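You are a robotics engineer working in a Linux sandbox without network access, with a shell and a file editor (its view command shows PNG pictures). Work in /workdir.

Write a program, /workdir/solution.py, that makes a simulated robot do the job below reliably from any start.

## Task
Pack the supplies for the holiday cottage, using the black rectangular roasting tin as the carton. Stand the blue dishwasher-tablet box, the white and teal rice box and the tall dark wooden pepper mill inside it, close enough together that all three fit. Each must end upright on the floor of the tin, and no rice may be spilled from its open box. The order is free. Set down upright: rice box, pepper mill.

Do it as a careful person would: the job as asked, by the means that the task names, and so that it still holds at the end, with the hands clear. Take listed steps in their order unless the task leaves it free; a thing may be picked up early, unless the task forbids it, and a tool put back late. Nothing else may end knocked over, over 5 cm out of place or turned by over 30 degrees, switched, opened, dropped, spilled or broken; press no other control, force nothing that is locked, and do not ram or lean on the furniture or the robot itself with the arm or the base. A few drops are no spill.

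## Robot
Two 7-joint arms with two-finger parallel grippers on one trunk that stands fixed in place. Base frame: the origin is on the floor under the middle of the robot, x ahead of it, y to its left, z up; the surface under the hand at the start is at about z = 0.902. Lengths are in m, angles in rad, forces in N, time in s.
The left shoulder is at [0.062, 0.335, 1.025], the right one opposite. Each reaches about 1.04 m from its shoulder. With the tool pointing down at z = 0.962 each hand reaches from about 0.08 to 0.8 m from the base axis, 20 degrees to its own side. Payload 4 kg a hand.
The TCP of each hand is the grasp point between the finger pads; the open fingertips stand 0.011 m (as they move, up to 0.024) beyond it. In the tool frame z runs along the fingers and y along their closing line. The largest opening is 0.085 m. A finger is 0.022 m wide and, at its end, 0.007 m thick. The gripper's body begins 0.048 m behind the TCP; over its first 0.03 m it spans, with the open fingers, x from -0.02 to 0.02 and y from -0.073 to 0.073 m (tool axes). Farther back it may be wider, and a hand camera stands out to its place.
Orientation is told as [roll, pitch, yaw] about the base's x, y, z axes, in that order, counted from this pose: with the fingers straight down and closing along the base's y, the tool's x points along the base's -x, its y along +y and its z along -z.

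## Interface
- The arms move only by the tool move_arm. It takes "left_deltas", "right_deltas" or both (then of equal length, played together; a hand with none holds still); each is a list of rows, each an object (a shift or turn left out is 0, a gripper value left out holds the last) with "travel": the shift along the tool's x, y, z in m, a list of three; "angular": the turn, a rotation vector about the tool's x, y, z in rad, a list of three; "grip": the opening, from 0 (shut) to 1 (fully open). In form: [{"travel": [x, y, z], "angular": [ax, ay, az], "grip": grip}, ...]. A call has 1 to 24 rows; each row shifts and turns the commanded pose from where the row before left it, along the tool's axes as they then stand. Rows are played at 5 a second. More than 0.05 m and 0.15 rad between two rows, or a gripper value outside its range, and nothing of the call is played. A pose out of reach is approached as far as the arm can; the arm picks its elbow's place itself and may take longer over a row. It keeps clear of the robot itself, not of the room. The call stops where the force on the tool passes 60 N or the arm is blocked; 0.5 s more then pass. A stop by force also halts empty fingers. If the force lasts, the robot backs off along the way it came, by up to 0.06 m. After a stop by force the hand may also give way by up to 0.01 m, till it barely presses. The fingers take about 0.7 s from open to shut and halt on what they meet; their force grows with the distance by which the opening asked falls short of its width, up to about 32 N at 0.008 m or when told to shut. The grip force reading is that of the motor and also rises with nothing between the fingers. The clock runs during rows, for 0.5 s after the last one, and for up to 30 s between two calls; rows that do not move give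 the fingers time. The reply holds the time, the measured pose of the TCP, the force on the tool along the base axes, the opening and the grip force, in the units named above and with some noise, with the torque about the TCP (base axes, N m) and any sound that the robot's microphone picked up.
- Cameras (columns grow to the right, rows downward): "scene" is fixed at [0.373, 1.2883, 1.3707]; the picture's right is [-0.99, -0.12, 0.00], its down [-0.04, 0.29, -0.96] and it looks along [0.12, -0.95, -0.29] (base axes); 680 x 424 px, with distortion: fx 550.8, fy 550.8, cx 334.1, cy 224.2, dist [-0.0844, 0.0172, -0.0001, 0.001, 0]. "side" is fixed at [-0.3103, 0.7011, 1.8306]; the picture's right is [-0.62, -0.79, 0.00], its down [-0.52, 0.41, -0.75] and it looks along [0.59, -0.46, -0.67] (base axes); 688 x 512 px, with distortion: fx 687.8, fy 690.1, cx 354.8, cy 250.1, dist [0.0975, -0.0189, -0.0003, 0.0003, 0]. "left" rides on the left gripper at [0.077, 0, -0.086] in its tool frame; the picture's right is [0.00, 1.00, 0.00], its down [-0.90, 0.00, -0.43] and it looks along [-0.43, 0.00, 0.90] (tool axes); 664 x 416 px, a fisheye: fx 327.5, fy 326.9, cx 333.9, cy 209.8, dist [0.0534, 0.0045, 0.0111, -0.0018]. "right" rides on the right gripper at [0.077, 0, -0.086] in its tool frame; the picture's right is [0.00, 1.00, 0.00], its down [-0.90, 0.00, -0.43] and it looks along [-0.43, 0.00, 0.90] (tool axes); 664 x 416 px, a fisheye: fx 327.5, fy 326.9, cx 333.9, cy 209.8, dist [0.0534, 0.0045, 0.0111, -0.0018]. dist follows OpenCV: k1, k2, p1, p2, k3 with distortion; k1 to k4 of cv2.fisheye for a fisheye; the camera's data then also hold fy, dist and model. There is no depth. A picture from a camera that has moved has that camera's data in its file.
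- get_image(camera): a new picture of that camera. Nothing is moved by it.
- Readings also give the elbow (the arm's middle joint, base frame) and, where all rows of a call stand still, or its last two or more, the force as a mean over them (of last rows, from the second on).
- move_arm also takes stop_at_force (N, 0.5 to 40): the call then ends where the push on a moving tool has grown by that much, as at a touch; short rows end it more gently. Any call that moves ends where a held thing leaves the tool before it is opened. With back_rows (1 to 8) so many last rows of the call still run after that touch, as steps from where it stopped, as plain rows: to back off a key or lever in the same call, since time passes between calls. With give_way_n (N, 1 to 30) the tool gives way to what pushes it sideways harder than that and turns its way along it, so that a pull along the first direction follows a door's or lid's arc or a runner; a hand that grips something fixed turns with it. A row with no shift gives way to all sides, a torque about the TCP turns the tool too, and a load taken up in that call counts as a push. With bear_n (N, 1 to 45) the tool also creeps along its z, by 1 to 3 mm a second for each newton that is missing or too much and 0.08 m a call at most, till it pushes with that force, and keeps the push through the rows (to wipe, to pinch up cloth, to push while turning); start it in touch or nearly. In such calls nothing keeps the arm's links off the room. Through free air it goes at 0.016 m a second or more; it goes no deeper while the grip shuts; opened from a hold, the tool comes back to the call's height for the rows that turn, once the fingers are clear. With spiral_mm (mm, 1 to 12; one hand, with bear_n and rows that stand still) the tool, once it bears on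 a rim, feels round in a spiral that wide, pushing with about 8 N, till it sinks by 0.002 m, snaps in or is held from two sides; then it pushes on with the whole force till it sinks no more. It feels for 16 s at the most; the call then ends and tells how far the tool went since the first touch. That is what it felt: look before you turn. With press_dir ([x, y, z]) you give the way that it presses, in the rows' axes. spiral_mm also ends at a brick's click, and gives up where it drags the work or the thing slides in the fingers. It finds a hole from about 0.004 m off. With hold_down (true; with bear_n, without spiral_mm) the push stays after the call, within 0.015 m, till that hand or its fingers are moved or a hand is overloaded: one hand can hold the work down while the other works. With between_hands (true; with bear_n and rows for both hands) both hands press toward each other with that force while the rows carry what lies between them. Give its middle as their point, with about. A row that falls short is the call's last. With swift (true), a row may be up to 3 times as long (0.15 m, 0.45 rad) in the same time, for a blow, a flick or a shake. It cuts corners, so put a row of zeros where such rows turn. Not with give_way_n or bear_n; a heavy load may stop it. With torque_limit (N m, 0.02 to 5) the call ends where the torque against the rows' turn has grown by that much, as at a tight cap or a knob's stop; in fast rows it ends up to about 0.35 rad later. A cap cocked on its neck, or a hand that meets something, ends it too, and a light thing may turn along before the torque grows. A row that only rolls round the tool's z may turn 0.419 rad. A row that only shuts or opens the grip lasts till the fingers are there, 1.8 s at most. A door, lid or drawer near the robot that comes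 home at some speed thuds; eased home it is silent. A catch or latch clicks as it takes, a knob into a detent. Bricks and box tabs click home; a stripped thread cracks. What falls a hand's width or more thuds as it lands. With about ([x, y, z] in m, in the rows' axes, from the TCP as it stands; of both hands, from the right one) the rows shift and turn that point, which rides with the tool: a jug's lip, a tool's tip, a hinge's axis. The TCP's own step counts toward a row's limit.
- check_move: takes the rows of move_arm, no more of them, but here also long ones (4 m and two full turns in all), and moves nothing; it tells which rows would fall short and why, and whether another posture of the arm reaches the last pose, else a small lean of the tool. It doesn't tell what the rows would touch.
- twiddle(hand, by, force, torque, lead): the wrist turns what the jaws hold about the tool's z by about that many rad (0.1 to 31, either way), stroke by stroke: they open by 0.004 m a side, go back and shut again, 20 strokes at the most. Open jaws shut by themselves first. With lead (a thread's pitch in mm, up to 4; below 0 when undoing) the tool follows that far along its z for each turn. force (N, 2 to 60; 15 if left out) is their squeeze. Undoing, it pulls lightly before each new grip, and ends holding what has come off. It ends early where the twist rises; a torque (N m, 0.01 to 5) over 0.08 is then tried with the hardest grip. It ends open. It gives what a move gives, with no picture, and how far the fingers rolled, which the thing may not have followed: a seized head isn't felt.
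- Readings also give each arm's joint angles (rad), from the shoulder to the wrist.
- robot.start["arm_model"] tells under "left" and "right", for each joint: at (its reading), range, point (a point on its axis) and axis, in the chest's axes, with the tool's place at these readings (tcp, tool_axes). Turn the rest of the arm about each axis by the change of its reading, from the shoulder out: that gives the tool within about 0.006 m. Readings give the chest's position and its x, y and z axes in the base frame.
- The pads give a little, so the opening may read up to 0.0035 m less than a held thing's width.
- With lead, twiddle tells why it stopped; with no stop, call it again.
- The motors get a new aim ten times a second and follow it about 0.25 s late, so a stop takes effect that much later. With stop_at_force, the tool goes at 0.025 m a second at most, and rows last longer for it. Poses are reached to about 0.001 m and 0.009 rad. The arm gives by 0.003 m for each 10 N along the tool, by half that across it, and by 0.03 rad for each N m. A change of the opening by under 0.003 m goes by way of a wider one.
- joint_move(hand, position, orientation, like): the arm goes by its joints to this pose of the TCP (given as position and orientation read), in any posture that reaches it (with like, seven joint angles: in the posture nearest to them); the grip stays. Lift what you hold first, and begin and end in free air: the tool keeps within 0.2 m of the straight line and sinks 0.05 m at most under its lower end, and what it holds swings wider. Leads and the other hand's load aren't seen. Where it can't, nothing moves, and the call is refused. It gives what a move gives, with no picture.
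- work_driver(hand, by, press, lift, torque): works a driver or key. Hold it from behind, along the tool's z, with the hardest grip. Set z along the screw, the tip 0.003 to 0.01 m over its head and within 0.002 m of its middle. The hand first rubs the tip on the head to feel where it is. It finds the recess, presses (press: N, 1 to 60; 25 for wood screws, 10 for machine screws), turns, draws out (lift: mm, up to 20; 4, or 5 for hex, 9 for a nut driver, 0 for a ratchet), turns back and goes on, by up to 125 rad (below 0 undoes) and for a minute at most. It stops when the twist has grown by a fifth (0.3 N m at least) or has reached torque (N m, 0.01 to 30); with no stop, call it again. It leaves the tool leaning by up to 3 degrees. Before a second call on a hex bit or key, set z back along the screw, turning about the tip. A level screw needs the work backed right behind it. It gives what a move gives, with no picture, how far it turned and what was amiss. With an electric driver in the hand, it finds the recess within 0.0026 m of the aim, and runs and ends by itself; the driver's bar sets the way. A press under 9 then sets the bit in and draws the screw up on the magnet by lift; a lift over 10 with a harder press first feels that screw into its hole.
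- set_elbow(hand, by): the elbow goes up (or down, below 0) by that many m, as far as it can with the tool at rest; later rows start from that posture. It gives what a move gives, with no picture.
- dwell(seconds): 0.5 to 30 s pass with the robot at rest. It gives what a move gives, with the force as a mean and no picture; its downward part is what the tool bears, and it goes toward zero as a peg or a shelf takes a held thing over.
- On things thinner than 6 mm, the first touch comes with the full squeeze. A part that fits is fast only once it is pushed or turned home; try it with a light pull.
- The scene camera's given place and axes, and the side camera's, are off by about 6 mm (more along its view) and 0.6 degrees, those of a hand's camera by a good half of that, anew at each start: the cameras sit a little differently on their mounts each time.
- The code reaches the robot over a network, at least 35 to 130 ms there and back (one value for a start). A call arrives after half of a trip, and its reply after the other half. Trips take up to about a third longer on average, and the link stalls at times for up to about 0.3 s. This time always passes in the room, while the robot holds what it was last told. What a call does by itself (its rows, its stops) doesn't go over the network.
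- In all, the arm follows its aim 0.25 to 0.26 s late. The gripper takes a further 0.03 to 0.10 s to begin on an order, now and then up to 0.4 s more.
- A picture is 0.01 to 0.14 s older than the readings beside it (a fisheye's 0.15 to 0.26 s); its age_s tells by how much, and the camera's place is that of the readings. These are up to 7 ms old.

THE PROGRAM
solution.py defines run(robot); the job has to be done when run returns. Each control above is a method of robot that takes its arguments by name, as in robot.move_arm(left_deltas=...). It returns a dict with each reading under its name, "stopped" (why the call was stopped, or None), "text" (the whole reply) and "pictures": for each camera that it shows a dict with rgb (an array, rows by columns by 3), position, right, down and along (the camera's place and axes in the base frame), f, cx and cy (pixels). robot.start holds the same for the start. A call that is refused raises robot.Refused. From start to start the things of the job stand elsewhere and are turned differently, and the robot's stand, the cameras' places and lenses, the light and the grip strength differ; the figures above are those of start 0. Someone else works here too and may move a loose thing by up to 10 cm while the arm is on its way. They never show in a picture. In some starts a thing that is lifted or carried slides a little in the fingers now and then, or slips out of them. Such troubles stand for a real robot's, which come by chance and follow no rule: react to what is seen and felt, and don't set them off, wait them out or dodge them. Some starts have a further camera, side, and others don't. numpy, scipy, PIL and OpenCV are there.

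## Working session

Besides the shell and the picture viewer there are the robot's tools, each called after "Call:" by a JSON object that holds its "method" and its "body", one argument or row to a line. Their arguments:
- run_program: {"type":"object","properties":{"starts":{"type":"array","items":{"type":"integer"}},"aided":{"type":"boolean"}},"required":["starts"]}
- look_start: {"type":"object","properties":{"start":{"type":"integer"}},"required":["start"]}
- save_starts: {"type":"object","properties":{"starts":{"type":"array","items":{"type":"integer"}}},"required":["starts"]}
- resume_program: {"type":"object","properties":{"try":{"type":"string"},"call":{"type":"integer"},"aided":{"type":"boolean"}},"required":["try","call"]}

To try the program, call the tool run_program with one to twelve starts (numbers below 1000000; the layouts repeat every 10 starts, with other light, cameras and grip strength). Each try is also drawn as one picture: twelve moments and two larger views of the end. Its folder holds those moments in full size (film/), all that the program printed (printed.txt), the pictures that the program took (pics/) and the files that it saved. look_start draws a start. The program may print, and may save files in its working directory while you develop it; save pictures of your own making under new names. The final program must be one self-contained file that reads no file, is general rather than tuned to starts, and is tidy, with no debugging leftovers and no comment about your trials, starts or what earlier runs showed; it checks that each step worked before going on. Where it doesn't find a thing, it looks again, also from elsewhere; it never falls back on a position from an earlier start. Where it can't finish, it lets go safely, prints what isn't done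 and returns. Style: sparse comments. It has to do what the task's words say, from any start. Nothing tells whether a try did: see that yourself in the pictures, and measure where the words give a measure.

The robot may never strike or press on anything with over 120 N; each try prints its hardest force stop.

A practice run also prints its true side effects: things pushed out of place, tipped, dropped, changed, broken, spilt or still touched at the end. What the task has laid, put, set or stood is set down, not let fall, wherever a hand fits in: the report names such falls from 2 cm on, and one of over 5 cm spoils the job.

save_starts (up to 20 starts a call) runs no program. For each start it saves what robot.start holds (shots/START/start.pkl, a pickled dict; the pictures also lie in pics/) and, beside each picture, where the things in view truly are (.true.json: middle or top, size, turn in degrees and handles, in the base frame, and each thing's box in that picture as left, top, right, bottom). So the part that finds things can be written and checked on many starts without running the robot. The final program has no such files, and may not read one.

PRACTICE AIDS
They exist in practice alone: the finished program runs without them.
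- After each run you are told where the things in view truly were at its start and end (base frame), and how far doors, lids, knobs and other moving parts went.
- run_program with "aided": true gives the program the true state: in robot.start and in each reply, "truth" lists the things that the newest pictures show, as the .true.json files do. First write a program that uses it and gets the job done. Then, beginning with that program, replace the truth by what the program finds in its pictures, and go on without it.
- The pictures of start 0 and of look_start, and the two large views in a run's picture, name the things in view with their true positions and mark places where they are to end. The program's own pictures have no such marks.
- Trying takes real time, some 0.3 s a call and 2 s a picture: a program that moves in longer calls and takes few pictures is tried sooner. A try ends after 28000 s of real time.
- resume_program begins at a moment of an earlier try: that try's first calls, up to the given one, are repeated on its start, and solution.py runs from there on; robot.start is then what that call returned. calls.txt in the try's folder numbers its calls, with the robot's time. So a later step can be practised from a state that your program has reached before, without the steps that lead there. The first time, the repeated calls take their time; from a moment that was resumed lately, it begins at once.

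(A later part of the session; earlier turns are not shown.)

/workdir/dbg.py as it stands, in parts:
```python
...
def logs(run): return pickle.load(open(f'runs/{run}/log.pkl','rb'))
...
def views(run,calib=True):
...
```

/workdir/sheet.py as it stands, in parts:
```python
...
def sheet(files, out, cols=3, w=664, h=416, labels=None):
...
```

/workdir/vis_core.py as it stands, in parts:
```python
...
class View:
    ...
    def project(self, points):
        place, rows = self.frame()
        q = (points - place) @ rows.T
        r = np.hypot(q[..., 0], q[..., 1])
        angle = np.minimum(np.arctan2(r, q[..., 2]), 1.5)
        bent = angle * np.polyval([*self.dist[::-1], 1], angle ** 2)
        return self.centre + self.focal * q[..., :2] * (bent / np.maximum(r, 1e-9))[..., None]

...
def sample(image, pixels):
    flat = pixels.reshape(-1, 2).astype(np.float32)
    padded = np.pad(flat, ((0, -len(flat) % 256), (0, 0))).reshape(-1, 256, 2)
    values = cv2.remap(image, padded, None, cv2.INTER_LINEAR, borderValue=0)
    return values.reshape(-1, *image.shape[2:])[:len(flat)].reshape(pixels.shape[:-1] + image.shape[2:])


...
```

```bash
cd /workdir && cat aided.py && cat vis_core.py && cat dbg.py && cat sheet.py
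```

```text
import pickle
NAMES={'tablet':'dishwasher tablet box','rice':'fragrant rice box','mill':'pepper mill','tin':'roasting tin'}
SIZE={'tablet':(0.15,0.072,0.175),'rice':(0.115,0.048,0.17)}
SLOT={'tablet':(0.029,-0.031,0.0),'rice':(-0.090,0.0,np.pi/2),'mill':(0.06,0.041,0)}

def outline(c,a,l,w,n=10):
    u,v=unit(a),unit(a+np.pi/2); t=np.linspace(-1,1,n)[:,None]
    return np.vstack([c+u*t*l/2+v*w/2,c+u*t*l/2-v*w/2,c+v*t*w/2+u*l/2,c+v*t*w/2-u*l/2])
def dist(P,c,a,l,w):
    q=np.abs(np.stack([(P-c)@unit(a),(P-c)@unit(a+np.pi/2)],-1))-[l/2,w/2]
    return np.linalg.norm(np.maximum(q,0),axis=-1)+np.minimum(q.max(-1),0)

class Job:
    def __init__(s,robot):
        s.robot=robot; s.L=Arm(robot,'left'); s.R=Arm(robot,'right'); s.T={}; s.log=[]
        s.truth(robot.start)
    def truth(s,r):
        for t in r.get('truth',[]):
            for k,n in NAMES.items():
                if t['name']==n and 'centre' in t:
                    if k in s.T and (np.linalg.norm(np.array(t['centre'])-s.T[k]['centre'])>0.002): print('   TRUTH',k,t['centre'],t['yaw'],t['tilt'],t['foot_top_z'])
                    s.T[k]=t
    def look(s,arm,tag,cam=None):
        r=s.robot.get_image(camera=cam or arm.side); s.truth(r)
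        p=dict(r['pictures'][cam or arm.side]); print('  look',len(s.log),tag)
        if tag=='lost': s.look(arm,'lost scene','scene')
        s.log.append(dict(tag=tag,side=cam or arm.side,pic=p,truth=dict(s.T),seen=[t['name'] for t in r['truth']],q=arm.q.copy(),opening=arm.opening,p=arm.p.copy(),R=arm.R.copy()))
    def at(s,k):
        t=s.T[k]; return np.array(t['centre'][:2]),np.radians(t['yaw']),t['centre'][2]+t['size'][2]/2
    def box_grasp(s,arm,k):
        c,a,top=s.at(k); best=None
        for h in a+np.pi*np.arange(-3,4):
            for lean in (0.3,0.15,0.45):
                for roll in (0,0.08,-0.08,0.16,-0.16):
                    q=pose(c,top-0.019,h,lean,roll)
                    m=min(arm.margin(q),arm.margin(raised(q,0.05)),1.0)
                    cost=-m*2+abs(lean-0.3)+8*abs(roll)-0.3*unit(h)@(np.array([0.8,-0.6]) if arm is s.R else np.array([0,-1]))
                    if best is None or cost<best[0]: best=(cost,q,m)
        print('grasp',k,best)
        return best[1]
    def pick_box(s,arm,k):
        W=SIZE[k][1]
        for _ in range(4):
            q=s.box_grasp(arm,k); c0=s.at(k)[0]
            v=raised(q,0.12); v[4]=0.4; v[5]=0
            while arm.margin(v)<0.7: v[:2]+=0.01*(arm.shoulder[:2]-v[:2])/np.linalg.norm(arm.shoulder[:2]-v[:2])
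            arm.go(v,width=JAWS,still=3); s.look(arm,'view '+k)
            if np.linalg.norm(s.at(k)[0]-c0)>0.003: continue
            arm.go(raised(q,0.05),width=W+0.018,still=3); s.look(arm,'pre '+k)
            if np.linalg.norm(s.at(k)[0]-c0)>0.003: arm.go(v); continue
            if not arm.go(q,step=0.005,touch=4): arm.go(raised(q,0.05)); continue
            s.look(arm,'at '+k)
            arm.grip(0)
            if abs(arm.opening-W)>0.006: arm.grip(W+0.018); arm.go(raised(q,0.05)); continue
            return q
        raise RuntimeError('no grasp')
    def route(s,k,other,goal):
        c,a,_=s.at(k); L,W,_=SIZE[k]; best=None
        for d in (0.06,0.1,0.14):
            for b in np.radians(np.arange(80,200,10)):
                via=c+d*unit(b)
                for g in (wrap(np.pi/2,a,np.pi),):
                    clear=1
                    if other:
                        oc,oa,_=s.at(other)
                        d0=dist(outline(c,a,L,W),oc,oa,*SIZE[other][:2]).min()
                        for t in np.linspace(0.1,1,10):
                            clear=min(clear,dist(outline(c+(via-c)*t,a,L,W),oc,oa,*SIZE[other][:2]).min()+0.03*(1-t),dist(outline(via+(goal-via)*t,a+(g-a)*t,L,W),oc,oa,*SIZE[other][:2]).min())
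                    cost=-min(clear,0.04)*20+d+np.linalg.norm(goal-via)
                    if best is None or cost<best[0]: best=(cost,via,clear)
        return best
    def put(s,arm,q,W,tag):
        ok=arm.go(raised(q,-0.012),step=0.005,touch=3,still=0)
        print('put',tag,'touch',not ok,'dz',arm.q[2]-q[2])
        s.look(arm,'put '+tag)
        arm.grip(W+0.012)
        s.look(arm,'released '+tag)
        arm.go(raised(arm.q,0.06),step=0.015)
    def to_ledge(s,k,other):
        R=s.R; W=SIZE[k][1]
        for _ in range(3):
            q=s.pick_box(R,k); top=s.at(k)[2]
            _,via,clear=s.route(k,other,s.ledge); print('route',via,clear)
            up=raised(q,0.04); up[5]=0
            R.go(up,step=0.012); s.look(R,'lifted '+k)
            if R.opening<0.02: print('LOST'); R.grip(JAWS); R.go(raised(q,0.06)); s.look(R,'lost'); continue
            end=pose(s.ledge,up[2],wrap(np.pi/2,q[3],np.pi),q[4])
            R.go(pose(via,up[2],q[3],q[4]),end,step=0.025,turn=0.12); s.look(R,'carried '+k)
            if R.opening<0.02: print('LOST'); R.grip(JAWS); R.go(raised(R.q,0.06)); s.look(R,'lost'); continue
            end[2]=0.912+SIZE[k][2]-(top-q[2])
            s.put(R,end,W,'ledge '+k)
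            R.go(raised(R.q,0.06),width=JAWS,still=3); s.look(R,'after ledge '+k)
            R.go(pose([0.45,-0.3],1.27,0,0.44),still=3); s.look(R,'survey')
            return
        raise RuntimeError('lost')
    def slot(s,k):
        c,a,_=s.at('tin'); a=wrap(a,0,np.pi); u,v,b=SLOT[k]
        return c+u*unit(a)+v*unit(a+np.pi/2),a-b
    def to_tin(s,k):
        L=s.L; W=SIZE[k][1]
        for _ in range(3):
            L.go(pose(s.ledge+[0,0.06],1.25,-1.2,0.4),still=3); s.look(L,'ledge view '+k)
            q=s.pick_box(L,k); top=s.at(k)[2]; hang=SIZE[k][2]-(top-q[2])
            z=0.969+0.03+hang
            L.go(pose(q,z,q[3],q[4]),step=0.015); s.look(L,'lifted '+k)
            if L.opening<0.02: print('LOST'); L.grip(JAWS); L.go(raised(L.q,0.06)); s.look(L,'lost'); continue
            c,h=s.slot(k)
            L.go(pose(c-[0,0.17],z,h,q[4]),step=0.025,turn=0.12,still=3); s.look(L,'beside '+k)
            if L.opening<0.02: print('LOST'); L.grip(JAWS); L.go(raised(L.q,0.06)); s.look(L,'lost'); continue
            c,h=s.slot(k)
            L.go(pose(c,z,h,q[4]),step=0.02,still=3); s.look(L,'over '+k)
            if L.opening<0.02: print('LOST'); L.grip(JAWS); L.go(raised(L.q,0.06)); s.look(L,'lost'); continue
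            c,h=s.slot(k)
            s.put(L,pose(c,0.908+hang,h,q[4]),W,'tin '+k)
            t=s.at('tin')[0]
            L.go(pose(t+[0.0,0],1.27,0,0.44),width=JAWS,still=3); s.look(L,'packed '+k)
            return
        raise RuntimeError('lost')
    def mill(s):
        L=s.L
        for _ in range(4):
            c,_,top=s.at('mill'); foot=top-0.155
            for lean in np.arange(0.6,1.2,0.05):
                q=pose(c,foot+0.183,0,lean)
                if L.margin(raised(q,0.15))>0.8: break
            L.go(pose(c-[0.17,0.06],1.27,0.2,0.9),still=3); s.look(L,'mill view')
            L.go(pose(c-[0.15,-0.06],1.27,-0.3,0.9),still=3); s.look(L,'mill view')
            if np.linalg.norm(s.at('mill')[0]-c)>0.003: continue
            pre=q+[-0.04,0,0.07,0,0,0]
            L.go(pre,width=0.066,still=3); s.look(L,'pre mill')
            if np.linalg.norm(s.at('mill')[0]-c)>0.003: continue
            if not L.go(q,step=0.005,touch=3): L.go(pre); continue
            s.look(L,'at mill')
            L.grip(0)
            if L.opening<0.03: L.grip(0.066); L.go(pre); continue
            L.go(raised(q,0.15),step=0.015); s.look(L,'lifted mill')
            if L.opening<0.02: print('LOST'); L.grip(JAWS); s.look(L,'lost'); continue
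            t,h=s.slot('mill')
            z=0.969+0.03+0.183
            a=wrap(s.at('tin')[1],0,np.pi)
            mid=t+0.08*unit(a)
            L.go(pose(mid,L.q[2],-0.4,lean),pose(t,z,a-1.2,lean),step=0.02,turn=0.1,still=3); s.look(L,'over mill')
            if L.opening<0.02: print('LOST'); L.grip(JAWS); s.look(L,'lost'); continue
            t,h=s.slot('mill')
            s.put(L,pose(t,0.908+0.183,a-1.2,lean),0.046,'tin mill')
            t=s.at('tin')[0]
            L.go(pose(t,1.27,0,0.44),width=JAWS,still=3); s.look(L,'packed mill')
            L.go(pose(t+[0,0.1],1.27,-0.8,0.44),still=3); s.look(L,'packed mill')
            return
    def main(s):
        L,R=s.L,s.R
        for a in (L,R): a.go(raised(a.q,max(0,1.2-a.q[2])))
        R.unfold(pose([0.45,-0.22],1.27,0,0.44)); L.unfold(pose([0.45,0.36],1.27,0,0.44))
        for q in [pose([0.45,-0.22],1.27,0,0.44),pose([0.57,-0.33],1.27,0,0.44),pose([0.58,-0.2],1.27,-1.0,0.44),pose([0.45,-0.33],1.27,0.9,0.5),pose([0.36,-0.06],1.25,0.3,0.4)]:
            R.go(q,still=3); s.look(R,'survey')
        R.go(pose([0.45,-0.3],1.27,0,0.44))
        for q in [pose([0.45,0.36],1.27,0,0.44),pose([0.5,0.5],1.27,-1.0,0.44),pose([0.5,0.32],1.27,0.8,0.5),pose([0.6,0.44],1.27,0,0.9)]:
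            L.go(q,still=3); s.look(L,'survey')
        L.go(pose([0.45,0.36],1.27,0,0.44))
        s.ledge=np.array([round((s.at('mill')[0][0]-0.772)/0.05)*0.05+0.345,-0.02])
        order=sorted([('rice','tablet'),('tablet','rice')],key=lambda o:s.route(*o,s.ledge)[0])[0]
        for k,other in zip(order,(order[1],None)):
            s.to_ledge(k,other); s.to_tin(k)
        s.mill()

def run(robot):
    import contextlib
    with open('dev.txt','w') as f, contextlib.redirect_stdout(f):
        j=Job(robot)
        try: j.main()
        finally: pickle.dump(j.log,open('log.pkl','wb'))
import itertools

import cv2
import numpy as np
from scipy.optimize import least_squares
from scipy.spatial.transform import Rotation as Rot


def gripper_parts(opening):
    """Corner points, in the tool frame, of convex pieces that cover the fingers and the palm."""
    y = opening / 2
    z = np.sqrt(0.0572 ** 2 - (y - 0.005) ** 2) - 0.0766
    pad = [(y - 0.001, z), (y - 0.001, z + 0.046), (y + 0.009, z + 0.046), (y + 0.016, z + 0.02), (y + 0.016, z)]
    link = [(y + 0.001, z + 0.006), (y + 0.032, z + 0.002), (y + 0.036, z - 0.012), (y + 0.036, -0.09),
            (0.005, -0.09), (0.005, -0.075)]
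    parts = [[(x, s * b, c) for x in (-half, half) for b, c in shape]
             for s in (-1, 1) for shape, half in ((pad, 0.012), (link, 0.02))]
    return parts + [[(x, b, c) for x in (0.0, 0.032) for b in (-0.04, 0.04) for c in (-0.075, -0.064)]]


class View:
    """A hand-camera picture. mount is shared by all views of a hand: its shift and turn on the gripper."""

    def __init__(self, picture, mount, tcp, tool, opening):
        self.rgb, self.mount, self.tcp, self.tool = picture['rgb'], mount, tcp, tool
        self.given = np.array(picture['position']), np.array([picture[k] for k in ('right', 'down', 'along')])
        self.focal = np.array([picture['f'], picture['fy']])
        self.centre = np.array([picture['cx'], picture['cy']])
        self.dist = np.array(picture['dist'], float)
        hidden = np.zeros(self.rgb.shape[:2], np.uint8)
        for part in gripper_parts(opening):
            pixels = self.project(tcp + np.array(part) @ tool.T)
            cv2.fillConvexPoly(hidden, cv2.convexHull(pixels.astype(np.int32)), 1)
        self.free = cv2.erode(1 - hidden, np.ones((9, 9), np.uint8), borderValue=0).astype(np.float32)
        smooth = cv2.GaussianBlur(self.rgb.astype(np.float32), (0, 0), 0.7)
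        self.colour = smooth / np.percentile(smooth[self.free > 0], 90, axis=0).mean().astype(np.float32)
        self.log = np.log(self.colour + 0.04)

    def frame(self, mount=None):
        mount = self.mount if mount is None else mount
        place, rows = self.given
        return place + mount[:3] @ rows, Rot.from_rotvec(mount[3:]).as_matrix() @ rows

    def project(self, points):
        place, rows = self.frame()
        q = (points - place) @ rows.T
        r = np.hypot(q[..., 0], q[..., 1])
        angle = np.minimum(np.arctan2(r, q[..., 2]), 1.5)
        bent = angle * np.polyval([*self.dist[::-1], 1], angle ** 2)
        return self.centre + self.focal * q[..., :2] * (bent / np.maximum(r, 1e-9))[..., None]

    def rays(self, pixels):
        """Unit rays in the camera's axes."""
        q = (pixels - self.centre) / self.focal
        angle = bent = np.linalg.norm(q, axis=-1, keepdims=True)
        for _ in range(12):
            angle = bent / np.polyval([*self.dist[::-1], 1], angle ** 2)
        return np.concatenate([q / np.maximum(bent, 1e-9) * np.sin(angle), np.cos(angle)], -1)


def sample(image, pixels):
    flat = pixels.reshape(-1, 2).astype(np.float32)
    padded = np.pad(flat, ((0, -len(flat) % 256), (0, 0))).reshape(-1, 256, 2)
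    values = cv2.remap(image, padded, None, cv2.INTER_LINEAR, borderValue=0)
    return values.reshape(-1, *image.shape[2:])[:len(flat)].reshape(pixels.shape[:-1] + image.shape[2:])


def calibrate(views):
    """Sets the views' shared mount so that the rays to matching features meet. Tells how many do."""
    sift, features, pairs = cv2.SIFT_create(contrastThreshold=0.012), [], []
    for view in views:
        grey = np.uint8(np.clip(230 * view.colour.mean(-1) ** 0.7, 0, 255))
        points, codes = sift.detectAndCompute(grey, view.free.astype(np.uint8))
        if len(points) > 10:
            features.append((view, view.rays(np.array([p.pt for p in points])), codes))
    for (a, rays_a, codes_a), (b, rays_b, codes_b) in itertools.combinations(features, 2):
        found = [(m.queryIdx, m.trainIdx) for m, n in cv2.BFMatcher().knnMatch(codes_a, codes_b, k=2)
                 if m.distance < 0.75 * n.distance]
        if found and np.linalg.norm(a.given[0] - b.given[0]) > 0.03:
            i, j = np.array(found).T
            pairs.append((a, b, rays_a[i], rays_b[j]))

    def misses(mount):
        out = []
        for a, b, u, v in pairs:
            (place_a, rows_a), (place_b, rows_b) = a.frame(mount), b.frame(mount)
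            u, v, base = u @ rows_a, v @ rows_b, place_b - place_a
            nu, nv = np.cross(u, base), np.cross(v, base)
            out.append((nu * v).sum(1) / np.sqrt((nu ** 2 + nv ** 2).sum(1)) * a.focal[0])
        return np.concatenate(out)

    if not pairs:
        return 0
    mount, spread = np.zeros(6), np.array([0.003] * 3 + [0.006] * 3)
    for limit in (8, 3, 1.5, 1):
        near = abs(misses(mount)) < limit
        mount = least_squares(lambda m: np.r_[misses(m)[near] / (limit / 3), 0.7 * m / spread], mount,
                              loss='soft_l1', x_scale=spread).x
    if near.sum() >= 100:
        views[0].mount[:] = mount
    return near.sum()
import pickle, cv2, numpy as np
from cam import proj, plane
def logs(run): return pickle.load(open(f'runs/{run}/log.pkl','rb'))
def boxpts(t):
    a=np.radians(t['yaw']);u=np.array([np.cos(a),np.sin(a),0]);v=np.array([-u[1],u[0],0]);c=np.array(t['centre']);l,w,h=t['size']
    return [[c+su*u*l/2+sv*v*w/2+[0,0,sz*h/2] for su,sv in((1,1),(-1,1),(-1,-1),(1,-1))] for sz in (1,-1)]
def seg(a,b,n=12): return np.array([a+(b-a)*k for k in np.linspace(0,1,n)])
def crop(l,k,S=3,R=110):
    t=l['truth'][k]; top,bot=boxpts(t); im=l['pic']['rgb'][:,:,::-1]
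    im=(255*(im/255.)**0.6).astype(np.uint8)
    im=cv2.resize(im,None,fx=S,fy=S,interpolation=cv2.INTER_CUBIC)
    for i in range(4):
        for a,b in((top[i],top[(i+1)%4]),(top[i],bot[i])):
            for p in proj(l['pic'],seg(a,b)): cv2.circle(im,tuple(((p+.5)*S-.5).round().astype(int)),1,(0,0,255),-1)
    c=(proj(l['pic'],np.mean(top,0))*S).astype(int)
    return cv2.getRectSubPix(im,(2*R*S,2*R*S),tuple(map(float,c)))
def views(run,calib=True):
    from vis_core import View, calibrate
    import os
    L=[l for l in logs(run) if l['side'] in('left','right')]; M={'left':np.zeros(6),'right':np.zeros(6)}
    for l in L: l['v']=View(l['pic'],M[l['side']],l['p'],l['R'],l['opening'])
    f=f'runs/{run}/mount.pkl'
    if calib:
        if os.path.exists(f):
            for k,m in pickle.load(open(f,'rb')).items(): M[k][:]=m
        else:
            for k in M: calibrate([l['v'] for l in L if l['side']==k and l['tag'].split()[0] in('survey','view','mill','ledge','after','packed')][:14])
            pickle.dump(M,open(f,'wb'))
    return L
import sys, cv2, numpy as np
def sheet(files, out, cols=3, w=664, h=416, labels=None):
    ims=[]
    for i,f in enumerate(files):
        im=cv2.imread(f) if isinstance(f,str) else f
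        im=cv2.resize(im,(w,h))
        lab=labels[i] if labels else (f.split('/')[-1] if isinstance(f,str) else str(i))
        cv2.putText(im,lab,(5,18),0,0.55,(0,0,255),2)
        ims.append(im)
    while len(ims)%cols: ims.append(np.zeros_like(ims[0]))
    cv2.imwrite(out,np.vstack([np.hstack(ims[i:i+cols]) for i in range(0,len(ims),cols)]))
if __name__=='__main__': sheet(sys.argv[3:], sys.argv[1], int(sys.argv[2]))
```

```bash
cd /workdir && cat > t1.py <<'E'
from dbg import *
from sheet import sheet
L=logs('005_start1')
print([(i,l['tag'],l['side']) for i,l in enumerate(L)])
ims=[l['pic']['rgb'][:,:,::-1].copy() for l in L[:9]]
sheet(ims,'v/a.png',3,labels=[f"{i} {l['tag']} {l['side']}" for i,l in enumerate(L[:9])])
print(L[0]['truth'])
E
python t1.py
```

```text
[(0, 'survey', 'right'), (1, 'survey', 'right'), (2, 'survey', 'right'), (3, 'survey', 'right'), (4, 'survey', 'right'), (5, 'survey', 'left'), (6, 'survey', 'left'), (7, 'survey', 'left'), (8, 'survey', 'left'), (9, 'view rice', 'right'), (10, 'pre rice', 'right'), (11, 'at rice', 'right'), (12, 'lifted rice', 'right'), (13, 'carried rice', 'right'), (14, 'put ledge rice', 'right'), (15, 'released ledge rice', 'right'), (16, 'after ledge rice', 'right'), (17, 'survey', 'right'), (18, 'ledge view rice', 'left'), (19, 'view rice', 'left'), (20, 'pre rice', 'left'), (21, 'at rice', 'left'), (22, 'lifted rice', 'left'), (23, 'beside rice', 'left'), (24, 'over rice', 'left'), (25, 'put tin rice', 'left'), (26, 'released tin rice', 'left'), (27, 'packed rice', 'left'), (28, 'view tablet', 'right'), (29, 'pre tablet', 'right'), (30, 'at tablet', 'right'), (31, 'lifted tablet', 'right'), (32, 'carried tablet', 'right'), (33, 'put ledge tablet', 'right'), (34, 'released ledge tablet', 'right'), (35, 'after ledge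 tablet', 'right'), (36, 'survey', 'right'), (37, 'ledge view tablet', 'left'), (38, 'view tablet', 'left'), (39, 'pre tablet', 'left'), (40, 'at tablet', 'left'), (41, 'lifted tablet', 'left'), (42, 'beside tablet', 'left'), (43, 'over tablet', 'left'), (44, 'put tin tablet', 'left'), (45, 'released tin tablet', 'left'), (46, 'packed tablet', 'left'), (47, 'mill view', 'left'), (48, 'mill view', 'left'), (49, 'pre mill', 'left'), (50, 'at mill', 'left'), (51, 'lifted mill', 'left'), (52, 'over mill', 'left'), (53, 'put tin mill', 'left'), (54, 'released tin mill', 'left'), (55, 'packed mill', 'left'), (56, 'packed mill', 'left')]
{'tablet': {'name': 'dishwasher tablet box', 'centre': [0.69, -0.259, 0.992], 'size': [0.15, 0.072, 0.175], 'yaw': -90.0, 'tilt': 1, 'foot_top_z': [0.904, 1.08]}, 'rice': {'name': 'fragrant rice box', 'centre': [0.58, -0.302, 0.99], 'size': [0.115, 0.048, 0.17], 'yaw': 168.0, 'tilt': 1, 'foot_top_z': [0.905, 1.075]}, 'mill': {'name': 'pepper mill', 'centre': [0.872, 0.481, 0.981], 'size': [0.054, 0.054, 0.155], 'yaw': -90.0, 'tilt': 0, 'foot_top_z': [0.904, 1.059]}, 'tin': {'name': 'roasting tin', 'centre': [0.53, 0.44, 0.936], 'size': [0.34, 0.2, 0.065], 'yaw': 0.0, 'tilt': 0, 'foot_top_z': [0.904, 0.969], 'handles': [[0.363, 0.44, 0.966], [0.697, 0.44, 0.966]]}}
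```

View /workdir/v/a.png

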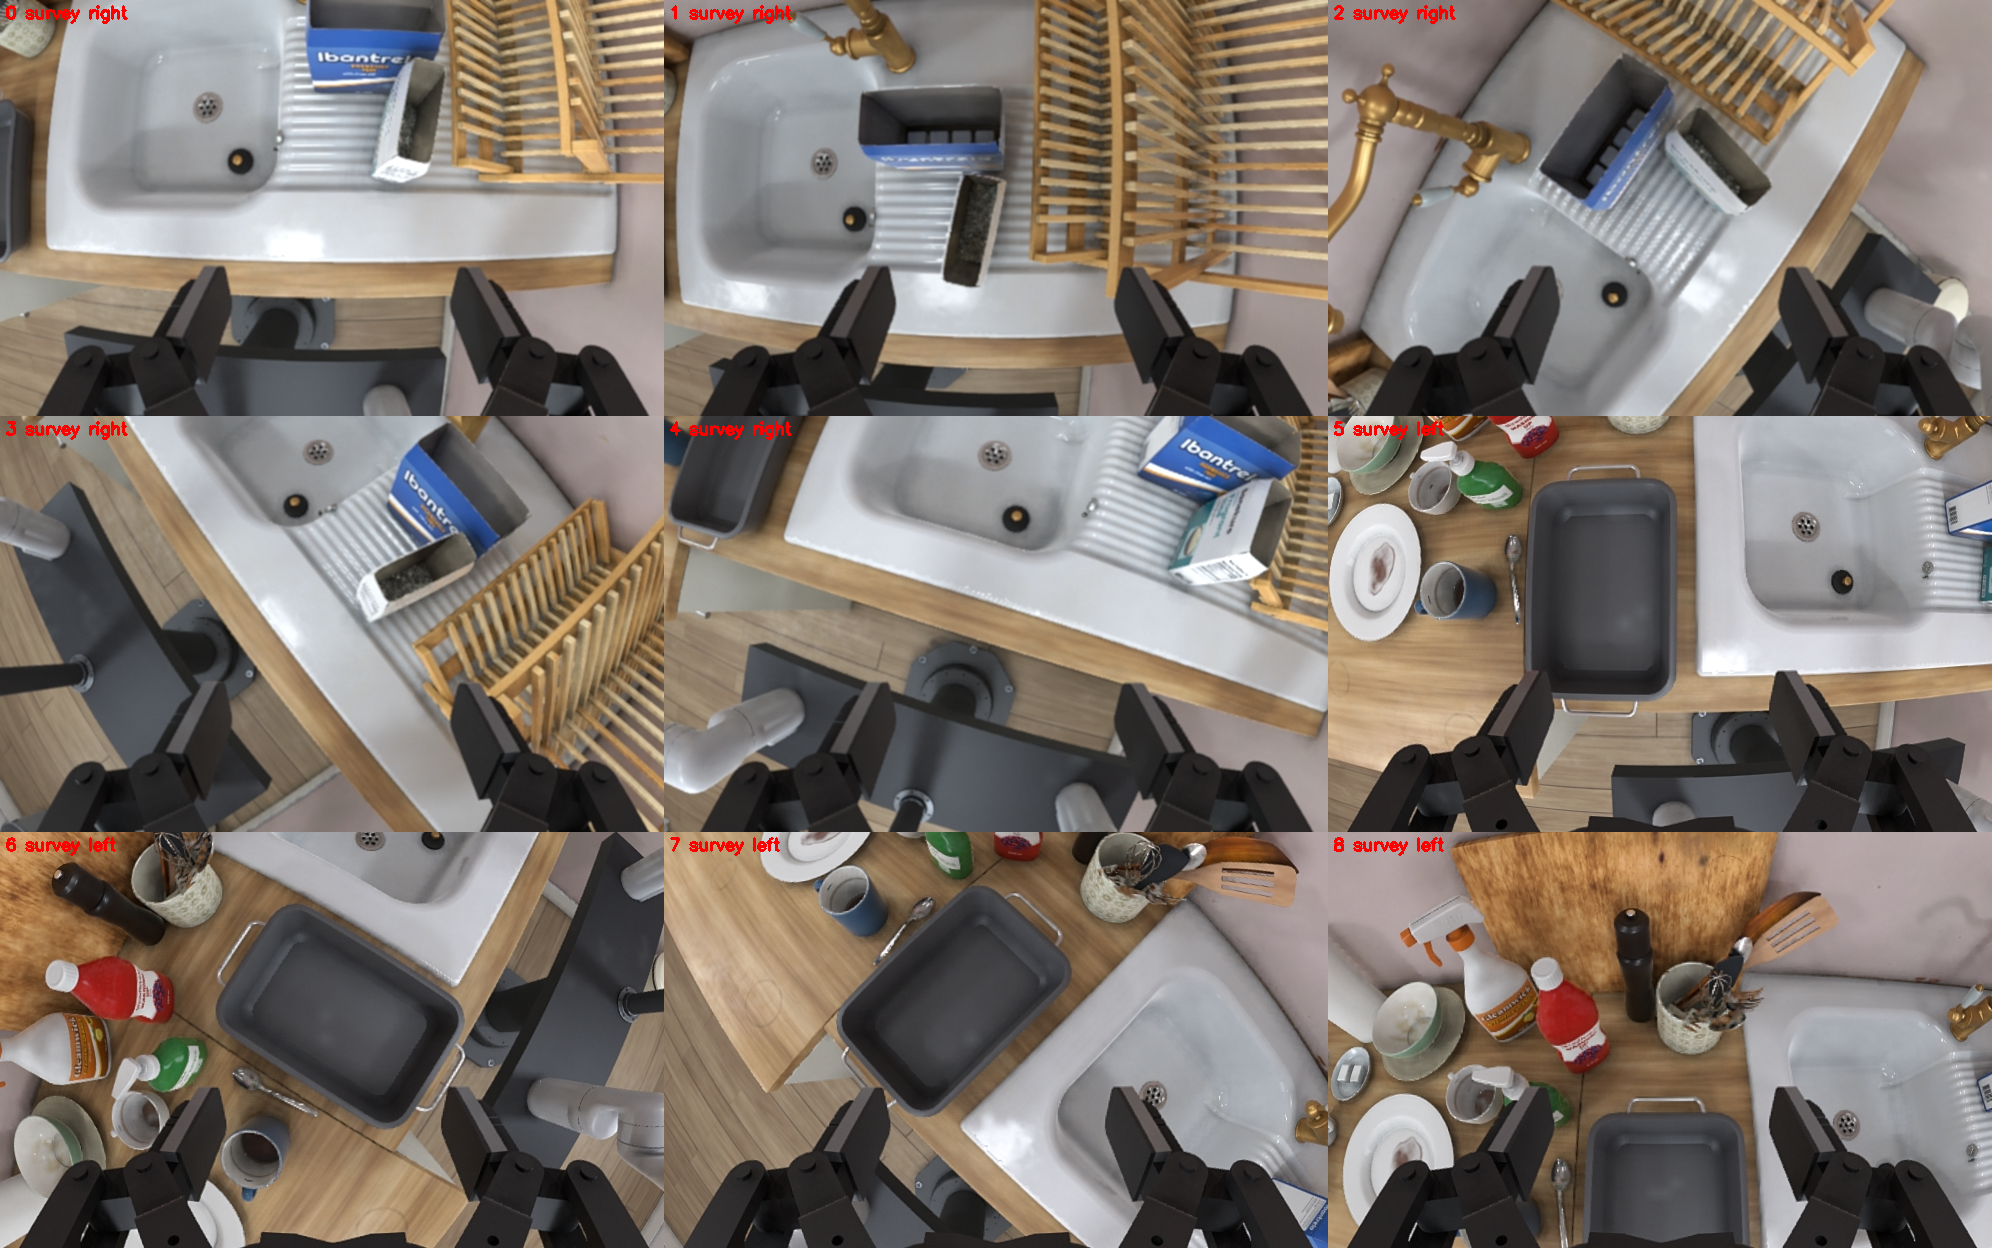

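```bash
cd /workdir && cat > t2.py <<'E'
from dbg import *
from sheet import sheet
from vis_core import sample
import sys
def rect(l,k,dz=0.0,S=0.0004,hu=0.1,hv=0.06):
    t=l['truth'][k]; a=np.radians(t['yaw']); c=np.array(t['centre'])
    u,v=np.meshgrid(np.arange(-hu,hu,S),np.arange(hv,-hv,-S))
    P=np.stack([c[0]+u*np.cos(a)-v*np.sin(a),c[1]+u*np.sin(a)+v*np.cos(a),0*u+c[2]+t['size'][2]/2+dz],-1)
    im=sample(l['v'].rgb,l['v'].project(P))[:,:,::-1]
    im=(255*(im/255.)**0.7).astype(np.uint8).copy()
    L,W,_=t['size']
    for x in np.arange(-L/2,L/2+1e-6,L/30):
        for y in (-W/2,W/2): cv2.circle(im,(int((x+hu)/S),int((hv-y)/S)),1,(0,0,255),-1)
    for y in np.arange(-W/2,W/2+1e-6,W/12):
        for x in (-L/2,L/2): cv2.circle(im,(int((x+hu)/S),int((hv-y)/S)),1,(0,0,255),-1)
    return im
if __name__=='__main__':
    L=views(sys.argv[1]); k=sys.argv[2]
    S=[l for l in L if l['tag'] in('view '+k,'pre '+k,'after ledge '+k,'ledge view '+k,'packed '+k,'packed mill')]+L[:4]
    sheet([rect(l,k) for l in S[:12]],'v/a.png',4,500,300,[l['tag']+' '+l['side'] for l in S])
E
python t2.py 005_start1 rice; cp v/a.png v/b.png; python t2.py 005_start1 tablet
```

```text
(no output)
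```

View /workdir/v/b.png

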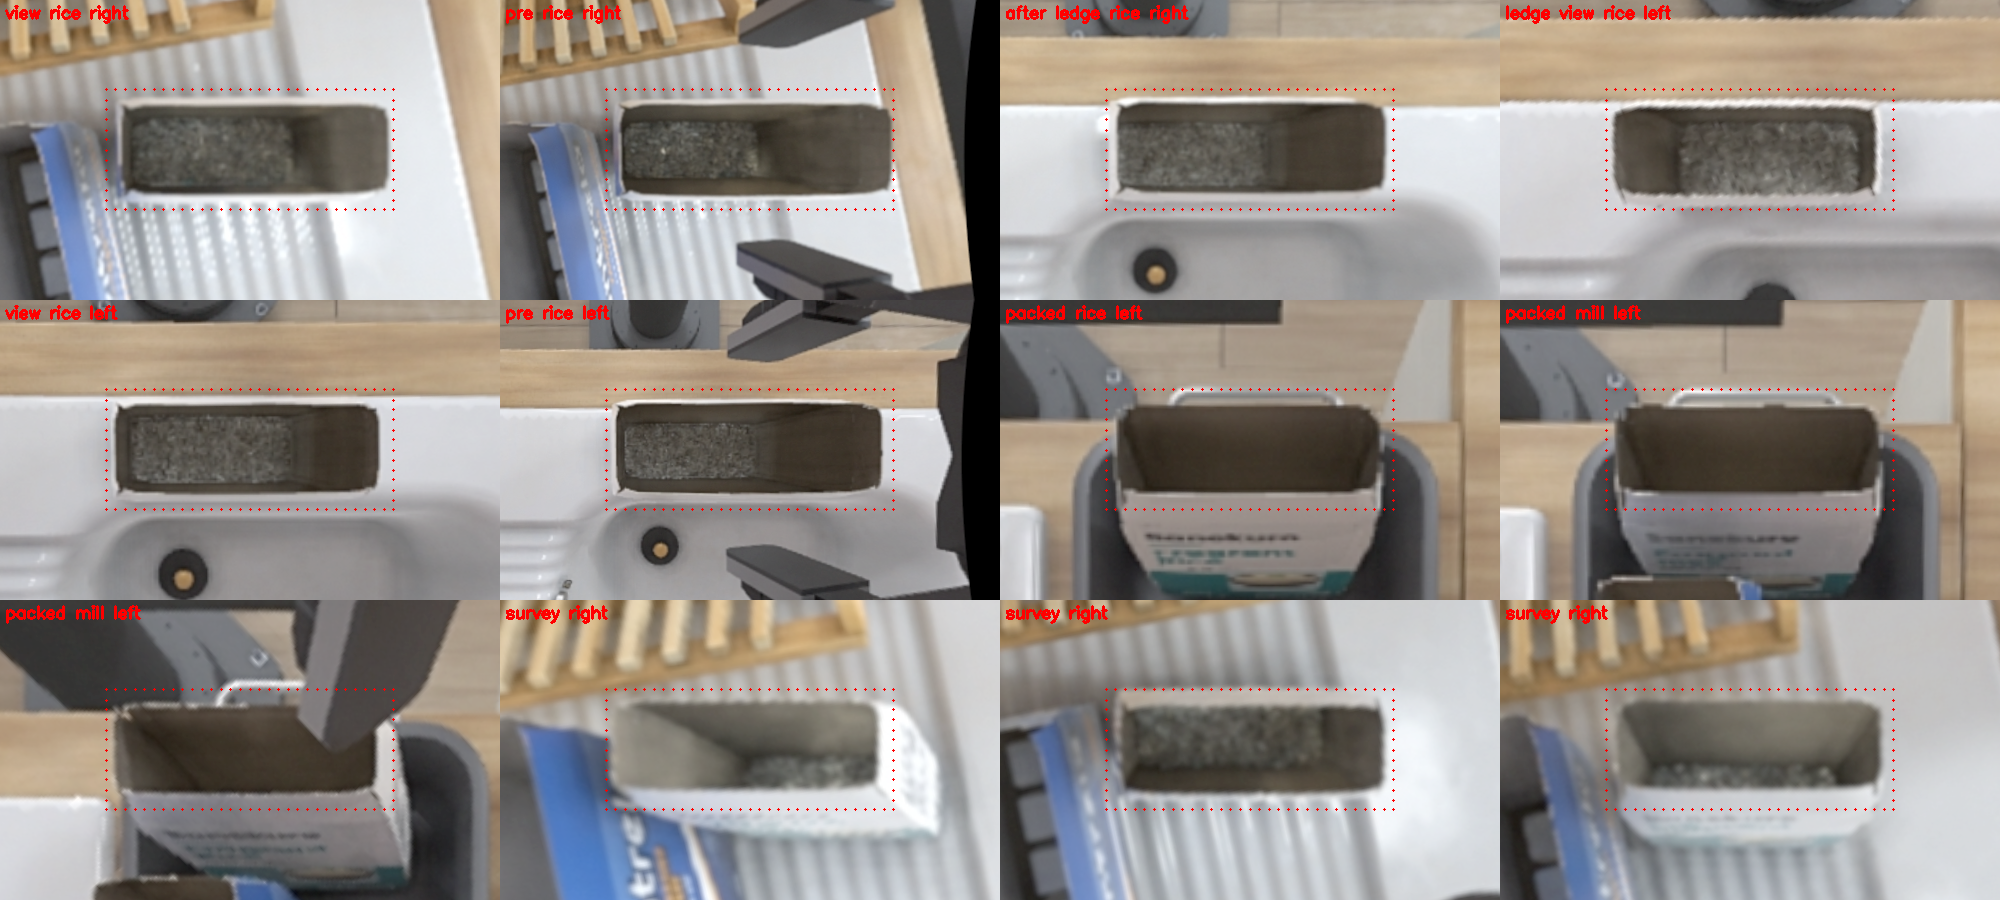

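View /workdir/v/a.png

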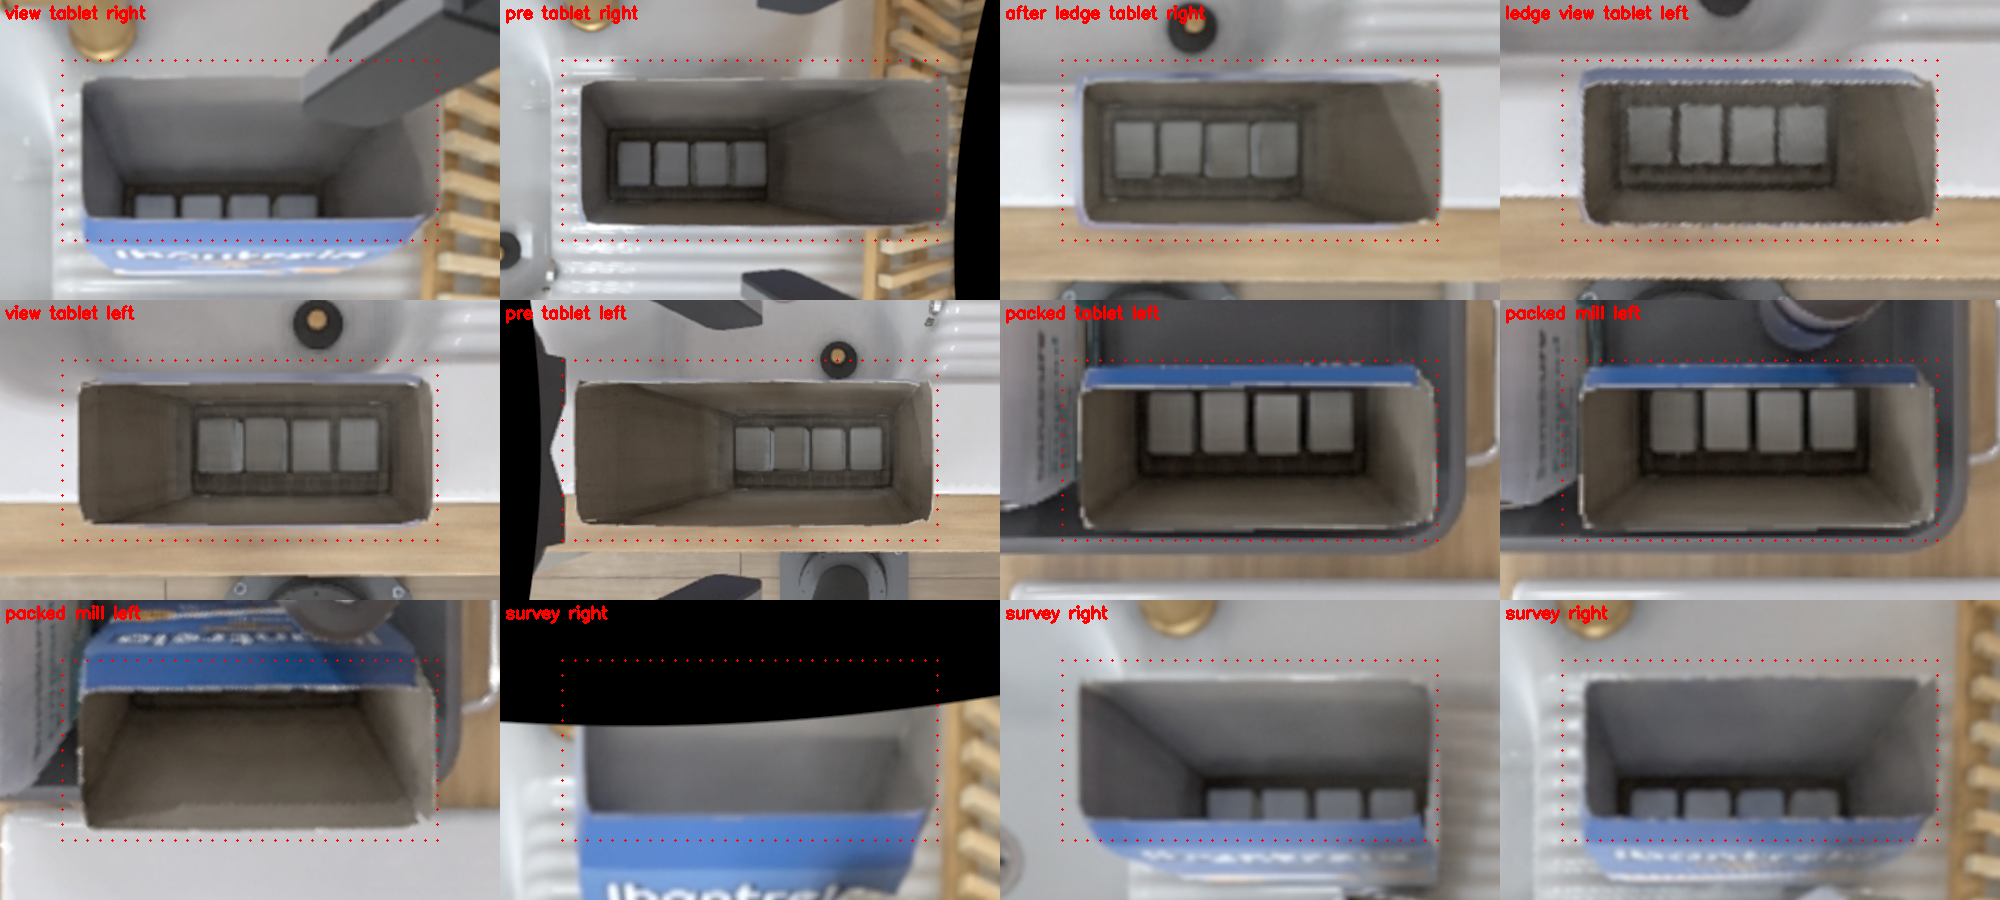

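```bash
cd /workdir
cat > vis_find.py <<'E'
from vis_core import *


def unit(a):
    return np.array([np.cos(a), np.sin(a)])


def placed(spot, points):
    """spot: x, y, z, yaw, pitch, roll."""
    return spot[:3] + points @ Rot.from_euler('ZYX', spot[3:]).as_matrix().T


class Rim:
    """The level, dark opening of a box or tin. Its spot is the middle of the opening."""

    def __init__(self, name, size, opening, corner, channel):
        self.name, self.size, self.channel = name, np.array(size), channel
        self.half = np.array(opening) / 2
        along = np.linspace(-1, 1, 15)[:, None] * (self.half - corner)
        self.out = np.array([[1.0, 0, 0], [0, 1, 0], [-1, 0, 0], [0, -1, 0]])[:, None].repeat(15, 1)
        self.points = self.out * [*self.half, 0] + np.pad(along, ((0, 0), (0, 1))) * abs(self.out[..., [1, 0, 2]])

    def outline(self, spot, view):
        """Points, and points a little farther along the edge and a little outside of it."""
        return placed(spot, np.stack([self.points, self.points + 0.001 * np.cross([0, 0, 1], self.out),
                                      self.points + 0.001 * self.out]))

    def guesses(self, views, centre, reach, z, cell=0.002):
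        ticks = np.arange(-reach - self.half[0], reach + self.half[0], cell)
        x, y = np.meshgrid(centre[0] + ticks, centre[1] + ticks, indexing='ij')
        slopes, free, plain = [], [], 0
        for view in views:
            pixels = view.project(np.dstack([x, y, np.full_like(x, z)]))
            flat, seen = cv2.GaussianBlur(sample(view.log, pixels), (0, 0), 1), sample(view.free, pixels)
            slopes.append(np.stack(np.gradient(flat, axis=(0, 1)), -1))
            free.append(cv2.erode(seen, np.ones((5, 5), np.uint8)))
            plain += free[-1] * hollow(flat)
        total = sum(free) + 0.2
        plain = plain / total
        best, turn = np.zeros_like(x), np.zeros_like(x)
        for yaw in np.radians(np.arange(0, 180, 4)):
            spot = np.array([0, 0, 0, yaw, 0, 0])

            def mean(image, points):
                steps = np.round(placed(spot, points)[:, :2] / cell).astype(int)
                return np.mean([np.roll(image, -step, (0, 1)) for step in steps], 0)

            score = mean(plain, (0.75 * self.points[:, ::3]).reshape(-1, 3)) ** 4
            for side, points in enumerate(self.points):
                normal, edge = unit(yaw + side * np.pi / 2).astype(np.float32), 0
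                for slope, seen in zip(slopes, free):
                    rise = contrast(slope @ normal, self.channel) - abs(slope[..., self.channel, :] @ [-normal[1], normal[0]])
                    edge += seen * np.clip(rise / 0.1, 0, 1)
                score *= 0.1 + mean((edge + 0.05) / total, points[::2])
            best, turn = np.maximum(best, score), np.where(score > best, yaw, turn)
        best[np.hypot(x - centre[0], y - centre[1]) > reach] = 0
        return [np.array([x[i], y[i], z, turn[i], 0, 0]) for i in peaks(best)]


def hollow(log):
    """1 where a colour is a dull grey or brown, 0 where it is bright or strong."""
    tint = np.maximum((log[..., 0] - log[..., 2] - 0.35) / 0.2, (log[..., 2] - log[..., 0] - 0.25) / 0.2)
    return np.clip(1 - tint, 0, 1) * np.clip(-log.mean(-1) / 0.25, 0, 1)


def contrast(change, channel):
    return np.maximum(change[..., channel], 0.4 * abs(change).max(-1))


def peaks(score, count=4):
    tops = np.argwhere((score == cv2.dilate(score, np.ones((7, 7), np.uint8))) & (score > 0))
    return sorted(map(tuple, tops), key=lambda i: -score[i])[:count]


def edges(view, thing, spot, reach):
    """Where the picture has the thing's outline, within reach (m) of where the spot puts it."""
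    points = thing.outline(spot, view)
    at, ahead, outside = view.project(points)
    tangent = (ahead - at) / np.linalg.norm(ahead - at, axis=-1, keepdims=True)
    normal = tangent[..., ::-1] * [1, -1]
    scale = ((outside - at) * normal).sum(-1)
    normal *= np.sign(scale)[..., None]
    span = np.clip(abs(scale) * reach / 0.001, 2.5, 60)[..., None]
    steps = np.linspace(-1, 1, 41) * span
    line = at[..., None, :] + steps[..., None] * normal[..., None, :]
    before, after = (sum(sample(view.colour, line + (k * normal + t * tangent)[..., None, :]) for t in (-2, 0, 2)) / 3
                     for k in (-1.2, 1.2))
    rise = contrast(after - before, thing.channel) * (sample(view.free, line) > 0.99)
    pick = np.argmax(rise * (1 - 0.6 * (steps / span) ** 2), -1)[..., None]
    level = np.take_along_axis((after + before).mean(-1) / 2, pick, -1)[..., 0]
    strength = np.clip(np.take_along_axis(rise, pick, -1)[..., 0] / (level + 0.1) / 0.15, 0, 1)
    seen = sample(view.free, at) > 0.99
    found = at + np.take_along_axis(steps, pick, -1) * normal
    return found, normal, strength * seen * (abs(pick[..., 0] - 20) < 20), seen


def fit(views, thing, guess, spread, reaches=(0.008, 0.005, 0.003, 0.002)):
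    """Fits the outline to the pictures. Gives the spot, and for each side its share in view and on an edge."""
    spot, spread = np.array(guess, float), np.array(spread)
    for reach in reaches:
        found = [edges(view, thing, spot, reach) for view in views]

        def misses(s):
            return np.array([((view.project(thing.outline(s, view)[0]) - at) * normal).sum(-1)
                             for view, (at, normal, _, _) in zip(views, found)])

        weight, seen = np.array([f[2] for f in found]), np.array([f[3] for f in found])
        spot = least_squares(lambda s: np.r_[(np.sqrt(weight) * misses(s)).ravel() / (400 * reach), (s - guess) / spread],
                             spot, loss='soft_l1', f_scale=1, x_scale=spread).x
    on_edge = weight * (abs(misses(spot)) < 1.8)
    return spot, seen.mean(2).max(0), on_edge.sum((0, 2)) / np.maximum(seen.sum((0, 2)), 1)


TABLETS = Rim('tablet box', (0.15, 0.072, 0.175), (0.141, 0.056), 0.008, 2)
RICE = Rim('rice box', (0.115, 0.048, 0.17), (0.105, 0.035), 0.007, 2)
TIN = Rim('tin', (0.282, 0.195, 0.065), (0.282, 0.195), 0.04, 0)
TH={'tablet':TABLETS,'rice':RICE,'tin':TIN}
E
cat > t3.py <<'E'
from dbg import *
from vis_find import *
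import sys,time
def tspot(t):
    return np.array([*t['centre'][:2],t['centre'][2]+t['size'][2]/2,np.radians(t['yaw']),0,0])
def err(s,t):
    d=s[:2]-t[:2]
    return np.array([d@unit(t[3])*1e3,d@unit(t[3]+np.pi/2)*1e3,(s[2]-t[2])*1e3,np.degrees((s[3]-t[3]+np.pi/2)%np.pi-np.pi/2),*np.degrees(s[4:])])
np.set_printoptions(precision=1,suppress=True,linewidth=200)
if __name__=='__main__':
  for run in ['004_start0']+[f'005_start{i}' for i in range(1,10)]:
    L=views(run)
    for k,V in (('rice',L[:5]),('tablet',L[:5]),('tin',L[5:9])):
        t=tspot(V[-1]['truth'][k]); vs=[l['v'] for l in V]; t0=time.time()
        G=TH[k].guesses(vs,(0.58,-0.25) if k!='tin' else (0.5,0.42),0.3,0.905+TH[k].size[2]); t1=time.time()
        R=[fit(vs,TH[k],g,[.02,.02,.005,.2,.01,.01]) for g in G]
        print(run,k,err(R[0][0],t),(R[0][2]*100).astype(int),'| others',[(int(np.linalg.norm(r[0][:2]-t[:2])*1000),int(r[2].mean()*100)) for r in R[1:]],round(t1-t0,1),round(time.time()-t1,1))
E
python t3.py
```

```text
Still running in the background as job /tmp/bash_jobs.1000/5bd4f645ede5 (pid 1777).
```

```bash
cat /tmp/bash_jobs.1000/5bd4f645ede5/stdout /tmp/bash_jobs.1000/5bd4f645ede5/stderr; top -bn1 | head -12
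```

```text
top - 19:01:26 up  1:02,  0 users,  load average: 1.01, 0.98, 0.67
Tasks: 74 total, 2 running, 72 sleep, 0 d-sleep, 0 stopped, 0 zombie
%Cpu(s): 51.2 us,  0.0 sy,  0.0 ni, 48.8 id,  0.0 wa,  0.0 hi,  0.0 si,  0.0 st 
MiB Mem :   3987.3 total,   2576.9 free,   1380.0 used,    249.3 buff/cache     
MiB Swap:      0.0 total,      0.0 free,      0.0 used.   2607.3 avail Mem 

  PID USER      PR  NI    VIRT    RES    SHR S  %CPU  %MEM     TIME+ COMMAND
 1782 agent     20   0 1590004   1.1g  57612 R 103.3  27.3  11:24.57 python3.13
 1785 root      20   0       0      0      0 I   4.9   0.0   0:02.42 kdamond.0
 1802 agent     20   0    8484   5572   3312 R   4.9   0.1   0:00.01 top
    1 root      10 -10   67080  12484   9564 S   0.0   0.3   0:18.65 process_a+
    2 root      20   0       0      0      0 S   0.0   0.0   0:00.00 kthreadd
```

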